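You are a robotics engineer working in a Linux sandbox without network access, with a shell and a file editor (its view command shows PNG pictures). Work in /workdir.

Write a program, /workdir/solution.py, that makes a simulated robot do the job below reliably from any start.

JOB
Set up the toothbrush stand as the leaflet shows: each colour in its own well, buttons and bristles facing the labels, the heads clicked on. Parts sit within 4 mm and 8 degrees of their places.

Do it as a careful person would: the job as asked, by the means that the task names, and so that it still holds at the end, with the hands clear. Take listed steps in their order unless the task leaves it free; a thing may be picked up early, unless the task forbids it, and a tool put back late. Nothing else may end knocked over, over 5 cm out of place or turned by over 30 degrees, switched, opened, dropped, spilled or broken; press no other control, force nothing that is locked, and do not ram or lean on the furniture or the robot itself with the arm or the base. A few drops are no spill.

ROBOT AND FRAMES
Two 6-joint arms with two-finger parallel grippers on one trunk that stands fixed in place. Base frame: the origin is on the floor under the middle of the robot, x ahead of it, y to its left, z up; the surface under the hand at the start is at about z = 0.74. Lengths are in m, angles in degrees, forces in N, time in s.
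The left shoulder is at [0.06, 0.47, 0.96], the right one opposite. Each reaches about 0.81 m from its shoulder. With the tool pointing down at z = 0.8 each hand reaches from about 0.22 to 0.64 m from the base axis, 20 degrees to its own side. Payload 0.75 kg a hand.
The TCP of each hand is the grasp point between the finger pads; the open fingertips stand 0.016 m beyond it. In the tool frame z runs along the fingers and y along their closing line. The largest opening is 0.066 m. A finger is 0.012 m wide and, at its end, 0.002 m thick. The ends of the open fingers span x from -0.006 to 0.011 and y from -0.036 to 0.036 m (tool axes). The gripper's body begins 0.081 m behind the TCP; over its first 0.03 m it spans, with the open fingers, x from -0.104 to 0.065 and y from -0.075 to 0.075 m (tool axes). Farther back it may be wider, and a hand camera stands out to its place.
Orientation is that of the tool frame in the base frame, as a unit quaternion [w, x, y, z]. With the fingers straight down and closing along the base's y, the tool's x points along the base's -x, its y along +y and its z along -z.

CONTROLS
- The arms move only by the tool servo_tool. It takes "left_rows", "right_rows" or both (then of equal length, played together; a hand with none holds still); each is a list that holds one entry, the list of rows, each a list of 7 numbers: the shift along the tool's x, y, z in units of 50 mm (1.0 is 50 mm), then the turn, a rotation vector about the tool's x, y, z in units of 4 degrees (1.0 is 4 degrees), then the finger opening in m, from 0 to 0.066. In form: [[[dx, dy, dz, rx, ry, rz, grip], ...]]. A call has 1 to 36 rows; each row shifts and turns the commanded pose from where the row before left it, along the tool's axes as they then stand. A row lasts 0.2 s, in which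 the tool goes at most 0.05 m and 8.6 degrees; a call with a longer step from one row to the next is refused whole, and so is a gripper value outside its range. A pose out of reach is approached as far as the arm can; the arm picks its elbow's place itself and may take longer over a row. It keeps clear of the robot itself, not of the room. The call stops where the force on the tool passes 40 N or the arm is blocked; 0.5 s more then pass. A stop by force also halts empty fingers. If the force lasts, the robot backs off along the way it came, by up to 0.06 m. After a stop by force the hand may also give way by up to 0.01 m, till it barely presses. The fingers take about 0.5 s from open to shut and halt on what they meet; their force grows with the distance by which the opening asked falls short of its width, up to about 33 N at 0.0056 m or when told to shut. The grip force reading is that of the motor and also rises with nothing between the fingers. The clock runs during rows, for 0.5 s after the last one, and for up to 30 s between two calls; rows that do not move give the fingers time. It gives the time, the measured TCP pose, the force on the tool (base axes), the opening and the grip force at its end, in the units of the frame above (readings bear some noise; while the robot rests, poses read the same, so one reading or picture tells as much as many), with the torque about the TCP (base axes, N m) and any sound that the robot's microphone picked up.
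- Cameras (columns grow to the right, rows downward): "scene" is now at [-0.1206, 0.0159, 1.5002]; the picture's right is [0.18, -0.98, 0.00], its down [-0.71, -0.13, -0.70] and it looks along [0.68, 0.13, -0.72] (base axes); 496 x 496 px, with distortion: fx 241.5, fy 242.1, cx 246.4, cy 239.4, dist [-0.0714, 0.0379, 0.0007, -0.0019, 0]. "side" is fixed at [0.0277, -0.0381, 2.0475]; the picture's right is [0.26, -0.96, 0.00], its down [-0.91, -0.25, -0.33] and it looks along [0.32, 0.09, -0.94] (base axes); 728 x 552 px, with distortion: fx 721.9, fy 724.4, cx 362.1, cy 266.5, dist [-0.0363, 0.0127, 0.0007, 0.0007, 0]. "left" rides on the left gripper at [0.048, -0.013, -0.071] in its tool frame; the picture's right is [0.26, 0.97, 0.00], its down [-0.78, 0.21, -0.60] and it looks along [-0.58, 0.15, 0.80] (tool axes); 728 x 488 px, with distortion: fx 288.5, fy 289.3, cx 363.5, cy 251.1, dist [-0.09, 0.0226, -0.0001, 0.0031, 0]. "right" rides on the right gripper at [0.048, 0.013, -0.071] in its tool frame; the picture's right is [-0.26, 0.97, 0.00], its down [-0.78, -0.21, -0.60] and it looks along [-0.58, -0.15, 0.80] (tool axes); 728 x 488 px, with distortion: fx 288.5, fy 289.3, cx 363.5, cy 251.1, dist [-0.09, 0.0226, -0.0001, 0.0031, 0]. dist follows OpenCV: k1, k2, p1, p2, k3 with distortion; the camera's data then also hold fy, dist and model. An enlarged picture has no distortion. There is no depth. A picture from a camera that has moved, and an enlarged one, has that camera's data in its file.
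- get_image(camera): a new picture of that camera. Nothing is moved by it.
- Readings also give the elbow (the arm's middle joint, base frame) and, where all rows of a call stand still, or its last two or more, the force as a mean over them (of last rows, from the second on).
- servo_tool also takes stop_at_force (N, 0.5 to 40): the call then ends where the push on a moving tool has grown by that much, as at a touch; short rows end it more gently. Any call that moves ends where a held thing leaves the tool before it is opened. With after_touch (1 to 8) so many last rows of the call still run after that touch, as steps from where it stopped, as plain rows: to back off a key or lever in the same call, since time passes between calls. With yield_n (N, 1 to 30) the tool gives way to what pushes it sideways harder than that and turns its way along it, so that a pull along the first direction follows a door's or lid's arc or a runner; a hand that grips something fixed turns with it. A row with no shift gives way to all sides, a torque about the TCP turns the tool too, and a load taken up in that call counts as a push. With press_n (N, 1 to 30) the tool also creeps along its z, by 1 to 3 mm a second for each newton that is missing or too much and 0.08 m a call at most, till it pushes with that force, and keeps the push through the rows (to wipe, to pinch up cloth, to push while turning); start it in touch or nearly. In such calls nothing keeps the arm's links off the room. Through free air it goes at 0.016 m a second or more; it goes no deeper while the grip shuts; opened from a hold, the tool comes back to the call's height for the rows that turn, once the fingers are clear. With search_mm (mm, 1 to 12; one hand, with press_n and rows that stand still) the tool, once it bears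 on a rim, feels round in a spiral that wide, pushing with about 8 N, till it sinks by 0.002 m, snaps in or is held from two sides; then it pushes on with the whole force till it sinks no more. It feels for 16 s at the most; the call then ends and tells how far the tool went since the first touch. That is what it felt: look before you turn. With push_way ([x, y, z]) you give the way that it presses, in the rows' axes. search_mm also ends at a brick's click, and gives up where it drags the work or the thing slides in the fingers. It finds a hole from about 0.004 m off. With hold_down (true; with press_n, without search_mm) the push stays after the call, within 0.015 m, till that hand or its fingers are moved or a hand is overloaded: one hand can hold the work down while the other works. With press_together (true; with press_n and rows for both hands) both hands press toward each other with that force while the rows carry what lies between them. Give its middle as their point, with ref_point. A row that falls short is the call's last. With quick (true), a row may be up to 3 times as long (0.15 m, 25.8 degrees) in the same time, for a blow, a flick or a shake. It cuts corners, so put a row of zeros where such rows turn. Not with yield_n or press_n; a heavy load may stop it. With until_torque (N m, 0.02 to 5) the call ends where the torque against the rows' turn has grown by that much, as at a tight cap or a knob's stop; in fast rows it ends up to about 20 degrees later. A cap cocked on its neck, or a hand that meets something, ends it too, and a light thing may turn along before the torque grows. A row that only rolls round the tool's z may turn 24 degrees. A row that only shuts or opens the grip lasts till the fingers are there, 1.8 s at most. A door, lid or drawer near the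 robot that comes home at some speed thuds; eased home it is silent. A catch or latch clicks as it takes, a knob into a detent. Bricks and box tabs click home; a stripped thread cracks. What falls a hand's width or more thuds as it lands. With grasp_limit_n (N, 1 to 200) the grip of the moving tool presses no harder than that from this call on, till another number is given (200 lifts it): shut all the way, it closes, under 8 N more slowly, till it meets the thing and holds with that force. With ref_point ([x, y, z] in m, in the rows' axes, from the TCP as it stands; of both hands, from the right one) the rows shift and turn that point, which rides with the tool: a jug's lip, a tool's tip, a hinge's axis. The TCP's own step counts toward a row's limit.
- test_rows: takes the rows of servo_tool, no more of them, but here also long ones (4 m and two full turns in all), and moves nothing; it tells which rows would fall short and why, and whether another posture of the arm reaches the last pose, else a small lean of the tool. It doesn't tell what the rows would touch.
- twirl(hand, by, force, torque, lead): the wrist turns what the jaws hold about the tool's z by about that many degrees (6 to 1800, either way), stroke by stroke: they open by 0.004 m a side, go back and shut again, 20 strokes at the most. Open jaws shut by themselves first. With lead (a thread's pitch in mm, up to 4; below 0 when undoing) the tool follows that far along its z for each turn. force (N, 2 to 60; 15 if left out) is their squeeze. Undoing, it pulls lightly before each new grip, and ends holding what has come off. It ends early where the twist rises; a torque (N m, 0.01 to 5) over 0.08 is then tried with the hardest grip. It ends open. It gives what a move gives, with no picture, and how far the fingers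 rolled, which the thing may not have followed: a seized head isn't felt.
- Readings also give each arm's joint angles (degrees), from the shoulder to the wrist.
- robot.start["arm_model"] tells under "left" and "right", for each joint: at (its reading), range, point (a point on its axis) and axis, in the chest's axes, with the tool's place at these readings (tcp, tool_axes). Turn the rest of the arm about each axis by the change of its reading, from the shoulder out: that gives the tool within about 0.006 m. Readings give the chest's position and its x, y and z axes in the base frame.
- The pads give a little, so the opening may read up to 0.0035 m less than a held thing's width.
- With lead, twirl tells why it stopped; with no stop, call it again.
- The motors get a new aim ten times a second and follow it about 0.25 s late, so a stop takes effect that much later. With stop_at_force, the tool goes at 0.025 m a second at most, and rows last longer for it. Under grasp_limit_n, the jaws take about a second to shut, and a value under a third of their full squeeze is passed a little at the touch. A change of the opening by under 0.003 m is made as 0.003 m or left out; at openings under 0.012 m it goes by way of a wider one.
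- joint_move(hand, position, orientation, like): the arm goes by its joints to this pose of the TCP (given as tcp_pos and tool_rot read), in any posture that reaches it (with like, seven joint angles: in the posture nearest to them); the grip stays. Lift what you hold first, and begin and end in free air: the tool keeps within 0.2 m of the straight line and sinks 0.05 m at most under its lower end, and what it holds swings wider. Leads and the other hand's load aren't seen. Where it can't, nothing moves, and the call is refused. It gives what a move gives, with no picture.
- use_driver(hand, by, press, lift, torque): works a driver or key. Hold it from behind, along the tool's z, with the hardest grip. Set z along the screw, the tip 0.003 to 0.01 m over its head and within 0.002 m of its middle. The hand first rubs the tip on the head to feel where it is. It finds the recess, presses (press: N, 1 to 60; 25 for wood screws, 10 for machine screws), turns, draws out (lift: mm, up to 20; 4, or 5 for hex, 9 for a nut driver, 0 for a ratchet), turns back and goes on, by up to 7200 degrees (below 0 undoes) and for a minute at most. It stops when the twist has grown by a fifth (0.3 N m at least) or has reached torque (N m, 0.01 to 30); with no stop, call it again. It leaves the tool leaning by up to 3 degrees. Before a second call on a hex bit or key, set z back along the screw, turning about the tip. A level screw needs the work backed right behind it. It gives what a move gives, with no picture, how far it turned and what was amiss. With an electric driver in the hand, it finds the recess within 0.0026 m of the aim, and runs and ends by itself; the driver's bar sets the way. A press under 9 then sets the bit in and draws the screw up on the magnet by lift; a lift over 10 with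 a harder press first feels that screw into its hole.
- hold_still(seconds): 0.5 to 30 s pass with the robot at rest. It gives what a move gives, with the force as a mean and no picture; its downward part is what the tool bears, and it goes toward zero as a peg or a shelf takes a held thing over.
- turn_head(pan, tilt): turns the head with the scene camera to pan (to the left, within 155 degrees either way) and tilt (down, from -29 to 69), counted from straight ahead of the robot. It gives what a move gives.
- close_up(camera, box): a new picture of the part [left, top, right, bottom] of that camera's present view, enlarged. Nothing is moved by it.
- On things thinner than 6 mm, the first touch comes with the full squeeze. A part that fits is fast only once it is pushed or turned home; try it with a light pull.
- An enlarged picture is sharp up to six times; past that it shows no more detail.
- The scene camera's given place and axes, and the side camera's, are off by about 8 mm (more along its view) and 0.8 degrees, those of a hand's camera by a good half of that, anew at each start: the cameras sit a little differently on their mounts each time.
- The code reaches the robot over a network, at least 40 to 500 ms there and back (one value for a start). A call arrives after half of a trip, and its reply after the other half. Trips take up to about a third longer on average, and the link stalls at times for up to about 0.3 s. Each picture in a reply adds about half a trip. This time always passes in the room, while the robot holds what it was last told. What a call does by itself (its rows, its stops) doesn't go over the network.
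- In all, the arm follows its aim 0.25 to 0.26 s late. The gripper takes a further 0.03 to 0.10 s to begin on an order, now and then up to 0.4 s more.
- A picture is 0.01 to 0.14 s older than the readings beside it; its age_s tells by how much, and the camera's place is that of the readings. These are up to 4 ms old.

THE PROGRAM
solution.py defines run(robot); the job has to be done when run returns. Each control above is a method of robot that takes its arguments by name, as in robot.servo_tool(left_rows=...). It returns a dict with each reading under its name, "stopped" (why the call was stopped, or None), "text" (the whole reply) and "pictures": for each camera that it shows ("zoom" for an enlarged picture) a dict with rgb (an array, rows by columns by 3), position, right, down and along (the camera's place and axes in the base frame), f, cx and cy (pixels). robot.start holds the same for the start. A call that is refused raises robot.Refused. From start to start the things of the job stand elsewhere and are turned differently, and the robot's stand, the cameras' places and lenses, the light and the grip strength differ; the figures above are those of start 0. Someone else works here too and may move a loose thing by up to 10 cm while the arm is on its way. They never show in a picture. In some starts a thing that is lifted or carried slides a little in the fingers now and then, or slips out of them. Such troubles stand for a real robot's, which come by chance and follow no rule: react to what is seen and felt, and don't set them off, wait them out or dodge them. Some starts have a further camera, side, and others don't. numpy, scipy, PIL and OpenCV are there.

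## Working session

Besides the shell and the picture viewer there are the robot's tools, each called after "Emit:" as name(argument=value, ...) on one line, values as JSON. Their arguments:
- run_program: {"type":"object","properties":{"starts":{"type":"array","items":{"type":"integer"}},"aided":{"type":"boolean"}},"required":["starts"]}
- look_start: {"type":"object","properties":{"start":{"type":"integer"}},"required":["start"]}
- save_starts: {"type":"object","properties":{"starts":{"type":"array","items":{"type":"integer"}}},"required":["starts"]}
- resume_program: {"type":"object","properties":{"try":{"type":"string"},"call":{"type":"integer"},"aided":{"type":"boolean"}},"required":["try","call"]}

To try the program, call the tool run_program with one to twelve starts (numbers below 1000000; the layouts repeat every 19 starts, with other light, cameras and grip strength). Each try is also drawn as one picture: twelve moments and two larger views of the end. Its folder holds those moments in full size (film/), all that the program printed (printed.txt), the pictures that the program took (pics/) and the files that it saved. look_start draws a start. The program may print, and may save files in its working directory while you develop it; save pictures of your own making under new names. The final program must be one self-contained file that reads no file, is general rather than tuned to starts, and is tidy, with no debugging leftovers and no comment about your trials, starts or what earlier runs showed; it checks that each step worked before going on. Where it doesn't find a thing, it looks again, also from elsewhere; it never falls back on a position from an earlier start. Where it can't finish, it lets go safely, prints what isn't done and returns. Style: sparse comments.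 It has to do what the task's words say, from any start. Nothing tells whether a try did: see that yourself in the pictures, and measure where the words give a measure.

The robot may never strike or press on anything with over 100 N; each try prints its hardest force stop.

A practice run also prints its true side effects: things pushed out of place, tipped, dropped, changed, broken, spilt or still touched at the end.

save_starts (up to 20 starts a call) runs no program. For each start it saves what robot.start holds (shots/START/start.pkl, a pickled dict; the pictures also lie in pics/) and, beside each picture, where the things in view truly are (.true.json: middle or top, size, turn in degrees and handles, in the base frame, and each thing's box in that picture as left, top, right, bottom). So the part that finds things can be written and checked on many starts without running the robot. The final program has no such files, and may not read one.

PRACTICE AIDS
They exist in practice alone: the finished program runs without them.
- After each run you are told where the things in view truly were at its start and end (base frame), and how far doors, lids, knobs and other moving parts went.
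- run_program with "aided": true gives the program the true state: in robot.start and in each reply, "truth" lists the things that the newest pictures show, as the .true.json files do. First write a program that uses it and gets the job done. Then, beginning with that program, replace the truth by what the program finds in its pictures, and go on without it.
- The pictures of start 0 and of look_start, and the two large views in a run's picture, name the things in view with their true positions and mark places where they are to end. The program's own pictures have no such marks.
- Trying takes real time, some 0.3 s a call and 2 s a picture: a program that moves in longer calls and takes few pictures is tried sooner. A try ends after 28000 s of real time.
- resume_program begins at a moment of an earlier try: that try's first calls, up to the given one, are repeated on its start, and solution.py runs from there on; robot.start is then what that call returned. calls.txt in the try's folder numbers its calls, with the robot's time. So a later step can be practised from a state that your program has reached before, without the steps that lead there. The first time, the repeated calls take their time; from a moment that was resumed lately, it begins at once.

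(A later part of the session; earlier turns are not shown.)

```bash
cd /workdir && cat src/i_hands.py src/j_job.py dev.py
```

```text
# ---------------------------------------------------------------- taking and putting

class Hands(Search):
    def confirm(self, arm, part, wide):
        """Measures the part, and what stands near it, from the hand that is about to take it."""
        points = around(part.corners(), 0.08, part.height) if wide else part.corners()
        picture = self.photo(arm.camera, points)
        for thing in self.loose_things() * wide:
            if thing is not part and distance(place(part.pose), thing.solids(), 0.2) < 0.12:
                if self.measure(picture, thing) is False:
                    raise Lost(thing)
        seen = self.measure(picture, part)
        if part.kind in FACING and not wide:
            angle, gain, lead = self.front(picture, part)
            if abs(angle) > 15 and min(gain, lead) > 7:
                self.turn_about(part, angle)
                self.measure(picture, part)
                raise Setback(f"the {part.name} faces another way")
        if seen is False or not (seen or wide):
            raise Lost(part)

    def take(self, move):
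        arm, part, grips = move.arm, move.part, Grips(move.part)
        hold, back = grips.poses[move.grip], grips.backs[move.grip]
        arm.grip(grips.width + PLAY)
        afar = arm.solve(shift(z=0.03) @ part.pose @ back @ shift(z=-0.06))
        if reachable(afar) and self.room(arm, afar, self.solids()) > 0.015:
            self.travel(arm, afar)
            self.confirm(arm, part, True)
        self.travel(arm, arm.solve(part.pose @ back))
        self.confirm(arm, part, False)
        solids = self.solids(self.stack(part))
        if self.room(arm, arm.solve(part.pose @ hold), solids) < 0:
            raise Setback(f"the {part.name} is too close to something")
        arm.glide(part.pose @ back)
        arm.glide(part.pose @ hold)
        arm.settle(part.pose @ hold, grips.pad, 0.9 * MM, 1.2 * MM)
        arm.grip(0, grasp_limit_n=grips.squeeze)
        arm.hold, arm.retreat = move.grip, inv(hold) @ back
        if abs(arm.width - grips.width + 1.3 * MM) > 2.5 * MM:
            self.let_go(arm, part)
            raise Lost(part)
        T, A, lift = inv(arm.tool.pose) @ part.pose, adjoint(hold @ shift(*grips.pad)), part.lift
        T = shift(y=-apply(T @ hold, grips.pad)[1]) @ T
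        if part.parent is not self.table:
            part.parent.loosen(part.parent.slack * 0.05)
        part.rest(arm.tool, T, A @ spread(np.array([1.5, 0.3, 1]), np.array([1.5, 2.5, 1.5])) @ A.T,
                  A @ spread(np.array([4, 0.3, 4]), np.array([3, 10, 3])) @ A.T)
        arm.part = part
        if not move.seat.holds(part):
            arm.line(shift(z=lift) @ arm.tool.pose)

    def let_go(self, arm, part):
        arm.part, arm.claims = None, []
        arm.grip(Grips(part).width + PLAY)
        arm.line(arm.tool.pose @ arm.retreat)

    def beneath(self, seat, part):
        """What shows where the seat is."""
        if seat.host in self.handles:
            return [thing for thing in self.stack(seat.host) if thing is not part]
        return [seat.host] * (seat.host is self.stand)

    def sight(self, arm, seat):
        """Measures the held part against its seat, from its own hand and from the other."""
        part = arm.part
        things = [*self.beneath(seat, part), part]
        near = place(part.pose) + np.array(list(itertools.product((-0.03, 0.03), (-0.03, 0.03), (-0.025, 0.015))))
        points, own = np.vstack([near, part.corners(), place(seat.pose)]), unit(place(arm.camera.pose - part.pose))
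        first = self.look(arm.camera, things, points)
        camera = self.peer([self.other(arm)], near, lambda ways: 3 * (ways @ own) ** 2, but=things)
        second = self.look(camera, things, points)
        if seat.host is not self.table and True not in first[:-1] + second[:-1]:
            if self.look(camera, [self.stand]) == [False]:
                raise Lost(self.stand)
        if not (first[-1] or second[-1]):
            raise Setback(f"the {part.name} is not in the hand as it should be")
        return camera

    def insert(self, arm, seat, T):
        """Lowers the held part into its seat, and gives the camera that watches it."""
        part, host, entry, camera = arm.part, seat.host, seat.entry, self.camera
        end = HEAD_TRAVEL if part.kind == "head" and host is not self.table else -0.5 * MM

        def above(height):
            return shift(z=height) @ host.pose @ T @ inv(part.T)

        def offset():
            return inv(host.pose @ T) @ part.pose

        def sinks(height):
            return arm.line(above(height), 0.008) and offset()[2, 3] < height + 4 * MM

        for _ in range(4):
            if not seat.holds(part):
                self.travel(arm, arm.solve(above(entry + HOVER)))
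                part.loosen(part.slack * 0.01)
                arm.claims = arm.solve(np.array([above(0), above(0) @ arm.retreat]))
                camera = self.sight(arm, seat)
                arm.glide(above(entry + 10 * MM))
                arm.creep(above(entry + np.linspace(10, 2.5, 4) * MM), True)
                arm.settle(above(entry + 2.5 * MM), place(part.T), 0.9 * MM)
                arm.creep(above(np.arange(entry + 2.5 * MM, max(entry - 6 * MM, end), -2 * MM)), False)
            start = max(offset()[2, 3], end + MM)
            if all(sinks(height) for height in np.linspace(start, min(start, end), 2 + int((start - end) / 0.02))[1:]):
                self.look(arm.camera, [part])
                if norm(offset()[:2, 3]) < 3.5 * MM and offset()[2, 3] < end + 4 * MM and lean(offset()) < 5:
                    return camera
            arm.line(shift(z=entry + HOVER - offset()[2, 3]) @ arm.tool.pose)
            if host is not self.table:
                host.loosen(host.slack * 0.02)
        raise Setback(f"the {part.name} does not go in")

    def click_on(self, arm, seat, T):
        """Presses the held head straight down, harder and harder, till it clicks."""
        part, trim = arm.part, np.zeros(6)
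        self.clicked = False

        def level():
            return shift(z=(part.pose - seat.pose)[2, 3]) @ seat.host.pose @ T @ inv(part.T)

        for force in (*range(3, 28, 3), 28, 30, 32):
            pushed = arm.push(level(), place(part.T), force, trim)
            trim += 0.6 * (arm.solve(level()) - arm.q)
            if self.clicked or not pushed:
                break
        arm.push(level(), place(part.T), 0, 0)

    def put(self, move):
        """Puts the held part where the move says, lets go and measures how it sits."""
        arm, part, seat, T = move.arm, move.part, move.seat, move.T
        if seat.host in self.handles and part.kind == "head":
            T = T @ turn(2, np.clip(wrap(yaw(self.stand.pose) - yaw(seat.host.pose)), -2, 2))
        camera = self.insert(arm, seat, T)
        if seat.host in self.handles and part.kind == "head":
            self.click_on(arm, seat, T)
        held = inv(seat.pose) @ part.pose
        if seat.host is self.table:
            T = seat.T @ shift(*held[:2, 3]) @ turn(2, yaw(held))
            part.rest(self.table, T, on_table(T, 2, 2), on_table(T, 6, 12))
        else:
            seat.host.loosen(seat.host.slack * 0.01)
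            part.rest(seat.host, seat.T @ turn(2, yaw(held)), spread(np.array([0.4, 0.4, 0.5]), np.array([0.5, 0.5, 1.5])),
                      IN_SEAT, seat.entry + HOVER)
        self.let_go(arm, part)
        things = [*self.beneath(seat, part), part]
        seen = self.look(arm.camera, things)[-1]
        if part.kind == "handle":
            self.withdraw()
            camera = self.view_button(part, -part.pose[:3, 1])
        if not (self.look(camera, things)[-1] or seen):
            raise Lost(part)


# ---------------------------------------------------------------- the job

PATIENCE = 30


class Job(Hands):
    def __init__(self, robot):
        super().__init__(robot)
        self.stages, self.errand, self.cleared = [], None, set()

    def rise(self):
        for arm in self.arms:
            up = shift(z=max(1.12 - arm.tool.pose[2, 3], 0)) @ arm.tool.pose
            arm.line(shift(*place(arm.mount - up) * [0.15, 0.15, 0]) @ up, 0.03)

    def survey(self):
        """Finds the things, calibrates the arms and lays out the seats in the leaflet's order."""
        self.withdraw()
        if not self.leaflet.found:
            self.find(self.leaflet, [self.photo(self.camera, around([(0.19, -0.4), (0.9, 0.6)], 0, 0.19))])
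        self.need([self.stand])
        for arm in self.arms:
            if not arm.calibrated:
                self.calibrate(arm)
        self.seek(self.things)
        wells = max(itertools.permutations(range(3)), key=lambda order: self.labels[order, range(3)].sum())
        self.stages = [
            [Seat([self.timer], self.stand, (WELLS[3], WELL_Y, TIMER_FLOOR), STAND_TOP - TIMER_FLOOR)],
            [Seat([handle], self.stand, (WELLS[well], WELL_Y, WELL_FLOOR), STAND_TOP - WELL_FLOOR)
             for handle, well in zip(self.handles, wells)],
            [Seat([ring], handle, (0, 0, SHOULDER), SHAFT_TIP - SHOULDER)
             for ring, handle in zip(self.rings, self.handles)],
            [Seat(self.heads, handle, (0, 0, HEAD_SEAT), SHAFT_TIP - HEAD_SEAT) for handle in self.handles],
            [Seat(self.hoods, handle, (0, 0, SHOULDER), HEAD_SEAT + HEIGHT["head"] + 1 - SHOULDER)
             for handle in self.handles],
        ]

    def seats(self):
        return [seat for stage in self.stages for seat in stage]

    def need(self, things):
        """Makes sure that one of these things is known."""
        if not any(thing.found for thing in things):
            for thing in things:
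                self.wonder(thing)
            self.seek(things)
        if not any(thing.found for thing in things):
            raise Missing(f"no {things[0].name} was found")
        return [thing for thing in things if thing.found]

    def sits_right(self, seat, part):
        offset = inv(seat.T) @ part.T
        askew = abs(wrap(yaw(part.pose) - yaw(self.stand.pose))) if part.kind in FACING else 0
        return norm(offset[:2, 3]) < 3 * MM and abs(offset[2, 3]) < 2.5 * MM and lean(offset) < 5 and askew < 5

    def make_way(self):
        """A move that brings a part out from behind the stand before the handles wall it in, if one is needed."""
        full = [solid for seat in self.stages[1]
                for solid in seat.solids() + self.hoods[0].solids(seat.pose @ shift(z=SHOULDER * MM))]
        for part in self.rings + self.hoods:
            if part.found and part not in self.cleared:
                now, later = (source_of(self, part, self.solids([part, *self.handles]) + more).cheapest()
                              for more in ([], full))
                if later > max(now + 5, 12):
                    seat = next(seat for seat in self.seats() if part in seat.parts)
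                    return part, seat, True, full
                self.cleared.add(part)
        return None

    def unblock(self, part):
        """A move that takes away the nearest neighbour of a part that cannot be gripped."""
        others = [other for other in self.parts if other is not part and other in self.loose_things()]
        for other in sorted(others, key=lambda other: norm(place(other.pose - part.pose)))[:2]:
            seat = next(seat for seat in self.seats() if other in seat.parts)
            if norm(place(other.pose - part.pose)) < 0.15 and np.isfinite(plan_move(self, other, seat, True).cost):
                return other, seat, True, ()
        raise Setback(f"the {part.name} cannot be gripped")

    def next_move(self):
        """Plans the next move in the leaflet's order."""
        if len(self.free_arms()) < 2:
            return plan_move(self, *self.errand)
        seats = next([seat for seat in stage if not seat.part] for stage in self.stages
                     if not all(seat.part for seat in stage))
        self.errand = self.make_way() if seats == self.stages[1] else None
        if self.errand:
            self.cleared.add(self.errand[0])
            return plan_move(self, *self.errand)
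        begun = [(seat, [part]) for seat in seats for part in seat.parts if part.found and part.parent is seat.host]
        seat, parts = begun[0] if begun else (next_seat(self, seats), None)
        parts = parts or self.need([part for part in seat.parts if part.parent in (self.table, self.block)])
        for part in parts:
            if not part.faced:
                self.face(part)
                self.withdraw()
        move = min((plan_move(self, part, seat) for part in parts), key=lambda option: option.cost)
        self.errand = (move.part, seat, False, ()) if np.isfinite(move.cost) else self.unblock(move.part)
        return move if np.isfinite(move.cost) else plan_move(self, *self.errand)

    def advance(self):
        self.withdraw()
        self.patrol()
        self.seek([thing for thing in self.things if thing.strayed and self.doubt[thing].max() > 1])
        self.need([self.stand])
        move = self.next_move()
        arm, part, seat = move.arm, move.part, move.seat
        if not np.isfinite(move.cost):
            raise Setback(f"there is no way to move the {part.name}")
        hold = Grips(part).poses[move.grip]
        try:
            if arm.part is None:
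                tool = part.pose @ hold
                self.take(move)
            tool = seat.host.pose @ move.T @ hold
            self.put(move)
        except Setback as trouble:
            if not isinstance(trouble, Lost):
                self.shunned.append((arm, tool))
            raise
        if seat.host is not self.table:
            part.tries += 1
            if self.sits_right(seat, part) or part.tries > 2:
                seat.part = part

    def work(self):
        self.rise()
        setbacks = 0
        while setbacks < PATIENCE and not (self.stages and all(seat.part for seat in self.seats())):
            try:
                self.advance() if self.stages else self.survey()
            except (Setback, self.robot.Refused) as trouble:
                print("Setback:", trouble)
                setbacks += PATIENCE / 3 if isinstance(trouble, Missing) else 1
                if isinstance(trouble, Lost):
                    self.lose(trouble.thing)

    def finish(self):
        """Leaves both hands empty and clear, and tells what is not done."""
        for arm in self.arms:
            if arm.part is not None:
                arm.line(shift(z=min(TABLE + HOVER - arm.part.corners()[:, 2].min(), 0)) @ arm.tool.pose, stop_at_force=8)
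                self.let_go(arm, arm.part)
        try:
            self.withdraw()
        except Setback:
            self.rise()
        left = [f"{seat.parts[0].name} on the {seat.host.name}" for seat in self.seats()
                if not (seat.part and self.sits_right(seat, seat.part))]
        print("Not done: " + ", ".join(left) if left else "Done." if self.stages else "Not done: anything.")


def run(robot):
    job = Job(robot)
    try:
        job.work()
    finally:
        job.finish()

# ================================================================ development only
import pickle, time, traceback, builtins
np.set_printoptions(precision=1, suppress=True, linewidth=200)
LOGFILE = open('log.txt', 'w') if 'OFFLINE' not in globals() else None
def say(*a):
    builtins.print(*a, file=LOGFILE, flush=True)
def print(*a):
    builtins.print(*a)
    if LOGFILE: say(*a)
SHOTS = []
def overlay(picture):
    if not hasattr(picture, 'draw'):
        picture.draw = np.clip(picture.image * 1.25, 0, 255).astype(np.uint8); picture.lines = 0
    return picture.draw
FITS = []; LAST = []
_fit = Cell.fit
def dev_fit(self, picture, thing, slack=0):
    fit, H = _fit(self, picture, thing, slack); LAST.append(fit); return fit, H
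Cell.fit = dev_fit
_tell = Fit.tell
def dev_tell(self, belief, H): self.told = True; LAST.append(self); _tell(self, belief, H)
Fit.tell = dev_tell
def draw(cell, picture, thing, fit, k):
    if hasattr(fit, 'miss') and LOGFILE:
        im = overlay(picture); uv = picture.pixels(apply(fit.T, fit.rows[:, :3]))
        for p, m in zip(uv, fit.miss): cv2.circle(im, tuple(int(v) for v in p * 8), 11, (0, 255, 0) if abs(m) < 1.2 else (255, 0, 0), -1, cv2.LINE_AA, 3)
        picture.lines += 1
        cv2.putText(im, f'{picture.file} {picture.camera.name} {thing.name} q{fit.quality:.2f} n{len(fit.rows)} s{fit.surprise:.0f} k{k}', (3, 16 + 14 * picture.lines), 0, .5, (255, 255, 0), 1)
        cv2.imwrite(f'o{picture.file:03d}.jpg', im[..., ::-1], [cv2.IMWRITE_JPEG_QUALITY, 80])
def err(cell, thing):
    e = true_error(cell, thing); return '' if e is None else f' true{e}'
_measure = Cell.measure
def dev_measure(self, picture, thing):
    LAST.clear(); before = thing.pose; r = _measure(self, picture, thing); k = ([i for i, f in enumerate(LAST) if hasattr(f, 'told')] + [0])[0]; fit = LAST[k]
    draw(self, picture, thing, fit, k)
    if len(fit.rows) >= 14:
        say(f"    m {picture.file} {picture.camera.name} {thing.name}: { {True: '', False: 'NO ', None: 'UNSURE '}[r]}q{fit.quality:.2f} s{fit.surprise:.0f} n{len(fit.rows)}" + f" LOOSE{k}" * (k > 0) + f" d{norm((thing.pose - before)[:3, 3]) * 1e3:.1f}" + err(self, thing))
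    return r
Cell.measure = dev_measure
_find = Search.find
def dev_find(self, thing, pictures):
    LAST.clear(); t0 = time.process_time(); _find(self, thing, pictures)
    if thing.found: draw(self, LAST[-1].picture, thing, LAST[-1], 9)
    say(f'    f {pictures[0].file} {pictures[0].camera.name} {thing.name}:', f'q{LAST[-1].quality:.2f} n{len(LAST[-1].rows)} at {thing.pose[:3, 3] * 1e3} lean {lean(thing.pose):.0f}' + err(self, thing) if thing.found else 'missing', f'{time.process_time() - t0:.0f}s')
Search.find = dev_find
_front = Search.front
def dev_front(self, picture, part):
    r = _front(self, picture, part); say('    front', picture.file, part.name, np.array(r)); return r
Search.front = dev_front
_lose = Search.lose
def dev_lose(self, thing):
    print('  LOSE', thing.name, 'call', self.robot.n, 'pic', self.robot.photos - 1); _lose(self, thing)
Search.lose = dev_lose
def dev6(T):
    v = log(T); return np.r_[v[:3] * 1e3, np.degrees(v[3:])]
def traced(cls, name):
    inner = getattr(cls, name)
    def f(self, *a, **k):
        r = inner(self, *a, **k); cell = self.cell; seat = getattr(cell, 'aiming', None)
        if seat is not None and self.part is not None:
            d = dev6(inv(seat[0].host.pose @ seat[1]) @ self.part.pose)
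            say('      ', name, d.round(1), *([a[2], np.array(cell.robot.last[self.side + '_force']), a[3]] if name == 'push' else []))
        return r
    setattr(cls, name, f)
for _n in ('line', 'settle', 'push', 'creep'): traced(Arm, _n)
_insert = Hands.insert
def dev_insert(self, arm, seat, T):
    self.aiming = seat, T; return _insert(self, arm, seat, T)
Hands.insert = dev_insert
_take = Hands.take
def dev_take(self, move):
    self.aiming = None; say(f'TAKE {move.part.name} {move.arm.side} tilt {TILTS[move.grip[0]]} cost {move.cost:.1f} call {self.robot.n} t {self.robot.time:.0f}', 'RELAY' * (move.seat.host is self.table)); _take(self, move); say('    width', move.arm.width)
Hands.take = dev_take
_put = Hands.put
def dev_put(self, move):
    _put(self, move); part = move.part; self.aiming = None
    say('  PUT', part.name, dev6(inv(move.T) @ part.T), f'askew {wrap(yaw(part.pose) - yaw(self.stand.pose)):.1f}' * (part.kind in FACING), err(self, part), 'click' * (part.kind == 'head' and self.clicked))
Hands.put = dev_put
_advance = Job.advance
def dev_advance(self):
    checkpoint(self); _advance(self)
Job.advance = dev_advance
class Saver(pickle.Pickler):
    def reducer_override(self, obj):
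        if type(obj).__name__ in globals() and type(obj) is globals()[type(obj).__name__] and not isinstance(obj, Rotation):
            return getattr, (Maker, type(obj).__name__), obj.__dict__
        return NotImplemented
    def persistent_id(self, obj): return 'maker' if obj is Maker else None
class _Maker:
    def __getattr__(self, name): return object.__new__(globals()[name])
Maker = _Maker()
class Loader(pickle.Unpickler):
    def persistent_load(self, pid): return Maker
def checkpoint(cell):
    if not LOGFILE: return
    robot, cell.robot, cell.aiming = cell.robot, None, None
    try:
        with open(f'state{robot.n:04d}.pkl', 'wb') as f: Saver(f).dump((cell, robot.truth, robot.n))
    except Exception as e: print('checkpoint failed', e)
    finally: cell.robot = robot
def restore(path, robot):
    cell, truth, n = Loader(open(path, 'rb')).load(); cell.robot = robot; robot.n = n; robot.truth = truth; cell.rise = lambda: None; return cell
class Spy:
    def __init__(s, robot): s._r = robot; s.start = robot.start; s.Refused = robot.Refused; s.n = s.photos = 0; s.truth = robot.start.get('truth', []); s.time = 0
    def __getattr__(s, name):
        def f(**kw):
            try: r = getattr(s._r, name)(**kw)
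            except s.Refused as e: say('  REFUSED', s.n, name, str(e)[:200]); raise
            s.n += 1; s.photos += name == 'close_up'; s.last = r; s.time = r.get('time_s', s.time)
            if r.get('truth'): s.truth = r['truth']
            if r.get('stopped'): print('  STOP', s.n, r['stopped'][:150])
            odd = [l for l in r['text'].split('\n') if not l.startswith(('left', 'right', 'chest', 'head', 'time_s', 'stopped', 'stops so far'))]
            if odd and (name != 'close_up' or 'heard' in r['text']): say('  TEXT', s.n, [l[:160] for l in odd])
            return r
        return f
_photo = Cell.photo
def dev_photo(self, camera, points):
    p = _photo(self, camera, points); p.file = self.robot.photos - 1; return p
Cell.photo = dev_photo
TRUE_NAME = dict(stand='toothbrush stand', leaflet='toothbrush stand leaflet', block='peg block', timer='sand timer', head='brush head', hood='brush hood', handle='%s brush handle', ring='%s ring')
def true_poses(truth, thing):
    name = TRUE_NAME[thing.kind] % thing.colour if thing.colour else TRUE_NAME[thing.kind]
    return [shift(*t['centre'][:2], t['foot_top_z'][0]) @ turn(2, t['yaw']) @ shift(y=.001 * (thing.kind == 'head')) for t in truth if t['name'] == name]
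def true_error(cell, thing):
    c = true_poses(cell.robot.truth, thing)
    if not c: return None
    T = min(c, key=lambda T: norm(T[:3, 3] - thing.pose[:3, 3]))
    return np.r_[(thing.pose[:3, 3] - T[:3, 3]) * 1e3, wrap(yaw(thing.pose) - yaw(T)) * (thing.kind in ('stand', 'block', 'head', 'handle'))].round(1)
def seed(cell, truth):
    for thing in cell.things:
        c = true_poses(truth, thing); k = [t for t in cell.things if t.name == thing.name].index(thing)
        if k < len(c):
            thing.rest(cell.table, c[k], spread(np.array([3, 3, .2]), np.array([.05, .05, 1.5])), on_table(c[k], 6, 12)); thing.faced = True
        else: print('not in truth', thing.name)
def sd(cell, a, b):
    T, H = cell.belief.relate(a, b); s = np.sqrt(np.diag(H @ cell.belief.P @ H.T)); return np.r_[s[:3] * 1e3, np.degrees(s[3:])]
def run(robot):
    cell = restore(RESUME, Spy(robot)) if 'RESUME' in globals() else Job(Spy(robot)); t0 = time.time()
    try:
        if 'experiment' in globals(): experiment(cell)
        else: cell.work(); cell.finish()
    except Exception: print(traceback.format_exc()[-1500:])
    finally: print('real', round(time.time() - t0), 'cpu', round(time.process_time()), 'calls', cell.robot.n, 'pics', cell.robot.photos, 'sim', round(cell.robot.time))
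```

```bash
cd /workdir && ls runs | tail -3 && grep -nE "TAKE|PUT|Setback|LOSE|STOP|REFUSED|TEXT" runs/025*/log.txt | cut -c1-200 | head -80
```

```text
024_start33
024_start36
025_start0
75:TAKE timer right tilt 25 cost 0.0 call 44 t 95 
95:  PUT timer [ 0.   0.3  0.3 -0.1  0.1 -0.2]   true[-0.8 -0.1  0.2 -0. ] 
99:TAKE green handle left tilt 20 cost 0.0 call 87 t 178 
119:  PUT green handle [ 0.   0.1  0.7 -0.2 -0.1 -0.7] askew -0.7  true[-1.6 -0.5  0.6 -1.3] 
125:TAKE blue handle left tilt 15 cost 0.0 call 140 t 278 
144:  PUT blue handle [ 0.   0.1  0.6 -0.4  0.1 -0. ] askew -0.0  true[-1.9  0.1  0.5  0.2] 
148:TAKE pink handle left tilt 20 cost 0.0 call 190 t 390 
167:  PUT pink handle [ 0.1  0.3  0.7 -0.2 -0.1 -0.1] askew -0.1  true[-1.6  0.1  0.6 -0.9] 
168:TAKE pink ring left tilt 15 cost 0.0 call 236 t 476 
188:  PUT pink ring [-0.3 -0.4  0.2  0.  -0.   0. ]   true[-0.7  0.4  0.9  0. ] 
189:TAKE blue ring left tilt 15 cost 0.0 call 274 t 541 
192:Setback: the blue ring is not where it was
193:  LOSE blue ring call 281 pic 65
195:TAKE blue ring right tilt 30 cost 0.5 call 287 t 564 
200:  STOP 299 stopped in row 13 (right hand): the force on the tool passed its limit at 40 N (the readings are from after the stop); the commanded pose is now the m
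201:Setback: the right arm was stopped on its way
202:  STOP 301 stopped in row 6 (right hand): the force on the tool passed its limit at 40 N (the readings are from after the stop); the commanded pose is now the me
203:Setback: the right arm was stopped on its way
204:  STOP 303 stopped in row 3 (right hand): the force on the tool passed its limit at 40 N (the readings are from after the stop); the commanded pose is now the me
205:Setback: the right arm was stopped on its way
216:  PUT blue ring [-0.2  0.   0.   0.   0.  -0.1]   true[-0.9 -0.2  0.  -0. ] 
217:TAKE blue ring left tilt 15 cost 0.0 call 333 t 646 
238:  PUT blue ring [ 0.3 -0.2  0.2  0.   0.1 -0.5]   true[-0.7  0.4  0.8 -0. ] 
239:TAKE green ring left tilt 15 cost 0.0 call 374 t 723 
268:  PUT green ring [-0.3 -0.3  0.2  0.   0.  -0.3]   true[-0.7  0.9  0.9  0. ] 
269:TAKE head left tilt 35 cost 0.2 call 430 t 802 
294:  TEXT 467 ['heard: snap']
302:  PUT head [ 0.2  0.   0.1  0.1 -0.2  0.2] askew -0.4  true[ 0.1  0.6  0.2 -1.3] click
303:TAKE head left tilt 35 cost 0.3 call 477 t 881 
328:  TEXT 516 ['heard: snap']
336:  PUT head [-0.1 -0.1  0.  -0.   0.1  1.1] askew 0.0  true[-0.2  0.6  0.2 -0.8] click
337:TAKE head right tilt 35 cost 6.2 call 526 t 961 RELAY
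353:  PUT head [ 1.3  0.3 -0.  -0.   0.   0.6] askew 67.5  true[-0.7 -0.7 -0.   2.6] click
354:TAKE head left tilt 35 cost 0.5 call 564 t 1030 
376:  TEXT 602 ['heard: snap']
384:  PUT head [ 0.2 -0.5  0.   0.3 -0.  -0.3] askew 1.2  true[-0.3  0.6  0.2  1.4] click
385:TAKE hood right tilt 35 cost 0.0 call 612 t 1107 
438:  PUT hood [ 0.7  2.2  0.9 -0.9 -0.1 -6.5]   true[-0.8  0.9  1.  -0. ] 
439:TAKE hood left tilt 35 cost 0.2 call 690 t 1221 
475:  PUT hood [ 0.1  0.2  0.2 -0.3 -0.2 -0.6]   true[-0.8  0.5  0.7  0. ] 
476:TAKE hood right tilt 30 cost 5.2 call 744 t 1311 RELAY
489:  PUT hood [ 0.2  0.1  0.   0.  -0.   0.1]   true[-1.2  0.1  0.   0. ] 
490:TAKE hood left tilt 40 cost 0.1 call 782 t 1378 
516:  PUT hood [-0.6  0.9 -1.2 -0.4 -0.8  3.3]   true[-0.2 -0.5 -0.3  0. ] 
```

```bash
cd /workdir && sed -n '239,268p;385,438p' runs/025*/log.txt | cut -c1-170; sed -n '269,302p' runs/025*/log.txt | cut -c1-170
```

```text
TAKE green ring left tilt 15 cost 0.0 call 374 t 723 
    m 89 left green ring: q0.95 s1 n38 d0.1 true[-0.  -0.1 -0.   0. ]
    m 90 left green ring: q0.97 s0 n38 d0.0 true[-0.  -0.1 -0.   0. ]
    width 0.0218
    m 91 left green handle: q0.86 s4 n141 d0.1 true[-0.  -0.4  0.6 -1.6]
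    m 91 left green ring: q1.00 s0 n31 d0.6 true[0.2 0.6 1.1 0. ]
    m 92 right green handle: q0.90 s4 n51 LOOSE1 d0.5 true[-0.1 -0.4  1.1  1.3]
    m 92 right green ring: q1.00 s1 n24 d0.2 true[-0.1  0.2  0.7  0. ]
       line [-0.1  2.  41.2  0.1 -0.2 -0.2]
       creep [ 0.7 -0.3 32.7 -0.1 -0.2  0.2]
       settle [-0.2 -0.6 32.7 -0.   0.  -0.2]
       creep [ 1.3 -0.6 29.2 -0.3 -0.3 -0.1]
       line [ 1.4 -0.9 21.3 -0.6 -0.7 -0.3]
       line [ 0.9 -1.6 46.7 -0.9 -0.5 -0.2]
    m 93 left green handle: q0.88 s9 n143 d0.5 true[ 0.  -0.3  1.1 -2.1]
    m 93 left green ring: q1.00 s0 n31 d0.1 true[ 0.3 -0.1  0.4  0. ]
    m 94 right green handle: q0.85 s3 n54 d0.2 true[-0.  -0.2  0.9 -2. ]
    m 94 right green ring: q1.00 s1 n24 d0.4 true[0.  0.9 0.7 0. ]
       line [ 1.3 -2.8 44.7 -0.5 -0.4  0.1]
       creep [-0.  -0.3 36.4 -0.2 -0.2  0.1]
       settle [-0.   0.4 35.5 -0.1 -0.2  0.1]
       creep [ 0.1 -0.  28.9 -0.2  0.1 -0. ]
       line [ 0.6 -0.6 17.  -0.1 -0.3 -0.1]
       line [ 0.2 -0.6  2.8 -0.1 -0.1 -0.4]
    m 95 left green ring: q0.90 s3 n31 d0.1 true[-0.2 -0.2  0.5  0. ]
    m 96 left green handle: q0.75 s4 n68 d0.2 true[ 0.  -0.3  0.9 -1.5]
    m 96 left green ring: q0.97 s4 n36 d0.6 true[-0.6  0.9  0.7  0. ]
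    m 97 right green handle: q0.85 s6 n53 d0.1 true[-0.1 -0.3  0.8 -1.5]
    m 97 right green ring: q1.00 s6 n38 d0.4 true[-0.7  0.9  0.9  0. ]
  PUT green ring [-0.3 -0.3  0.2  0.   0.  -0.3]   true[-0.7  0.9  0.9  0. ] 
TAKE hood right tilt 35 cost 0.0 call 612 t 1107 
    m 131 right hood: q0.85 s0 n84 d0.1 true[-1.5  0.1 -0.   0. ]
    m 132 right hood: q0.90 s3 n84 d0.4 true[-1.8  0.1 -0.   0. ]
    width 0.0277
    m 133 right head: q0.71 s2 n24 d0.2 true[-0.1  0.5  0.1 -1.4]
    m 133 right hood: q0.89 s1 n80 d0.8 true[-0.2  0.1  1.6  0. ]
    m 134 left head: q0.79 s1 n76 d0.1 true[-0.1  0.5  0.1 -1.1]
    m 134 left green ring: q0.63 s1 n19 d0.0 true[-0.6  0.8  0.   0. ]
    m 134 left hood: q0.82 s11 n71 d1.1 true[-0.7  0.7  0.6  0. ]
       line [-0.2  0.3 93.2  0.1 -0.5 -0.1]
       creep [-0.4  0.9 89.5  0.3 -0.1  0.1]
       settle [-0.2 -0.2 80.5 -0.4  0.3  0. ]
       creep [ 0.1 -0.6 75.  -0.1  0.3 -0. ]
       line [ 0.4 -1.4 53.9 -0.   0.4 -0.3]
       line [ 0.2 -2.2 37.9 -0.   0.2 -0.8]
       line [ 0.8 -1.2 21.   0.   0.1 -0.2]
       line [ 4.9  0.9  9.2  0.7 -1.2 -0.7]
       line [ 4.7  0.6 98.1  0.8 -1.5 -0.7]
    m 135 right head: UNSURE q0.52 s2 n21 d0.0 true[-2.3 -1.8  0.2 -1.2]
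    m 135 right hood: q0.90 s3 n80 d2.0 true[1.3 2.6 0.8 0. ]
    m 136 left head: q0.91 s6 n70 d1.1 true[-1.5 -1.   0.1 -0.4]
    m 136 left green ring: q0.81 s3 n21 d0.3 true[0.1 0.6 0.2 0. ]
    m 136 left hood: q0.87 s2 n71 LOOSE2 d4.0 true[-2.2  0.9  1.5  0. ]
       line [-0.6 -0.  89.1  0.2  0.1 -0.2]
       creep [-1.  -0.4 85.8  0.   0.2 -0.1]
       settle [-1.  -0.4 85.8  0.   0.2 -0.1]
       creep [-1.1 -0.8 76.4  0.   0.2 -0.1]
       line [ 0.3 -0.1 59.3 -0.2 -0.1  0.4]
       line [ 1.  -1.5 38.2  0.1 -0.2 -0.4]
       line [ 1.2 -0.4 19.   0.1 -0.3 -0. ]
       line [ 3.9  2.2 10.1  0.6 -1.2  0.2]
       line [ 4.1  1.1 97.5  0.7 -1.4 -0.2]
    m 137 right head: UNSURE q0.38 s2 n21 d0.0 true[-0.2  1.3  0.2 -0.4]
    m 137 right hood: q0.91 s1 n81 LOOSE1 d3.1 true[-1.1 -2.7  1.6  0. ]
    m 138 left head: q0.78 s1 n77 d0.6 true[-0.7  0.9  0.2  0.1]
    m 138 left green ring: q0.68 s0 n22 d0.0 true[-0.3  1.3  0.2  0. ]
    m 138 left hood: q0.92 s0 n72 LOOSE2 d0.7 true[-0.6 -2.1  1.7  0. ]
       line [ 0.   0.6 90.5 -0.3  0.3  0.1]
       creep [-0.3 -0.8 84.5  0.1 -0.   0.2]
       settle [-0.3 -0.8 84.5  0.1 -0.   0.2]
       creep [-0.3 -1.  77.6  0.1 -0.1 -0. ]
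       line [-0.6  0.1 54.7  0.1 -0.1  0. ]
       line [-0.3 -0.  36.7  0.1 -0.2 -0.1]
       line [-0.3 -0.1 16.5  0.1 -0.3  0.1]
       line [ 0.7  1.   0.7  0.3 -0.6  0.1]
    m 139 right hood: q0.90 s5 n81 d1.5 true[-0.3  0.4  0.5  0. ]
    m 140 right green handle: q0.82 s1 n34 d0.2 true[-0.4  0.6  0.1 -0.2]
    m 140 right head: q0.87 s9 n105 d0.4 true[ 0.  -0.   0.4 -0.3]
    m 140 right green ring: NO q0.33 s1 n33 d0.0 true[-0.6 -0.7  0.4  0. ]
    m 140 right hood: q0.92 s1 n84 LOOSE2 d1.1 true[-0.5 -0.5 -0.   0. ]
    m 141 left head: q0.73 s2 n73 d0.3 true[0.1 0.1 0.2 0.1]
    m 141 left green ring: UNSURE q0.22 s0 n18 d0.0 true[-0.5 -0.6  0.1  0. ]
    m 141 left hood: q0.88 s2 n64 LOOSE2 d1.9 true[-0.8  0.9  1.  -0. ]
  PUT hood [ 0.7  2.2  0.9 -0.9 -0.1 -6.5]   true[-0.8  0.9  1.  -0. ] 
TAKE head left tilt 35 cost 0.2 call 430 t 802 
    m 99 left block: q1.00 s3 n64 d0.1 true[ -1.5  -0.4   0.1 179.8]
    m 99 left head: q0.98 s2 n95 d0.1 true[-1.  -1.   0.   0.3]
    m 100 left head: q0.92 s3 n93 d0.1 true[-1.1 -0.9  0.1  0.3]
    front 100 head [-12.   10.8   1.8]
    width 0.0119
    m 101 left green handle: q0.89 s1 n55 d0.1 true[-0.  -0.3  0.6 -1.5]
    m 101 left green ring: q0.95 s3 n37 d0.1 true[-0.7  0.8  0.8  0. ]
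    m 101 left head: q0.92 s1 n78 d1.1 true[ 0.1 -0.   1.  -0.4]
    m 102 right green handle: q0.87 s3 n55 d0.0 true[-0.  -0.3  0.5 -1.2]
    m 102 right green ring: q0.90 s3 n39 d0.1 true[-0.6  0.7  0.6  0. ]
    m 102 right head: q0.92 s3 n88 d0.4 true[-0.3  0.8  1.1 -0.5]
       line [-0.4  0.4 32.2 -0.2  0.1  0.7]
       creep [ 0.6 -0.3 25.3 -0.2  0.   0.1]
       settle [ 0.6 -0.3 25.3 -0.2  0.   0.1]
       creep [ 0.4  0.2 18.1  0.  -0.1 -0. ]
       line [ 0.8 -0.  15.3  0.1 -0.2  0.1]
    m 103 left head: q0.90 s2 n78 d0.0 true[ 0.  -0.2  0.9 -0.8]
       push [-0.   0.7 14.4  0.2 -0.1 -0.1] 3 [ 2.4 -2.4  7.3] [0. 0. 0. 0. 0. 0.]
       push [-1.9  0.2 11.7  0.1  0.3 -0.1] 6 [ 3.  -1.2 10.3] [-0.   0.  -0.1  0.1  0.1 -0.2]
       push [-1.8 -1.1  7.8 -0.2  0.5 -0.1] 9 [ 2.4 -1.9 12.5] [-0.1  0.1 -0.2 -0.1 -0.  -0.2]
       push [-0.7 -0.5  6.4 -0.1 -0.1  0.1] 12 [ 2.3 -0.4 17.7] [-0.1  0.2 -0.2 -0.2 -0.4 -0.1]
       push [-0.6 -0.3  6.   0.1 -0.1 -0.1] 15 [ 0.9 -0.3 18.4] [-0.1  0.3 -0.4 -0.  -0.3 -0.1]
       push [-0.5 -0.5  5.6  0.1 -0.  -0.1] 18 [-0.6  1.3 22.4] [-0.   0.4 -0.6 -0.  -0.1 -0.2]
       push [-1.3 -0.8  1.7 -0.3  0.3 -0.1] 21 [ 2.7 -4.2 22.7] [-0.   0.5 -0.7  0.  -0.  -0.2]
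  TEXT 467 ['heard: snap']
       push [-1.  -0.3  0.1 -0.   0.2  0. ] 24 [ 7.4 -5.1 29.3] [-0.   0.6 -0.7  0.1 -0.3 -0.3]
       push [ 0.2  0.3  0.1  0.1 -0.2  0.1] 0 [ 2.7 -2.4  7.8] 0
    m 104 left green handle: q0.94 s1 n16 d0.2 true[-0.   0.7  0.7 -1.2]
    m 104 left green ring: q0.91 s4 n35 d0.3 true[-0.4  0.9  0.6  0. ]
    m 104 left head: q0.97 s3 n93 d0.1 true[ 0.   0.6  0.4 -0.7]
    m 105 right green ring: q0.92 s3 n36 d0.1 true[-0.4  1.   0.3  0. ]
    m 105 right head: q0.91 s3 n103 d0.1 true[ 0.1  0.6  0.2 -1.3]
  PUT head [ 0.2  0.   0.1  0.1 -0.2  0.2] askew -0.4  true[ 0.1  0.6  0.2 -1.3] click
```

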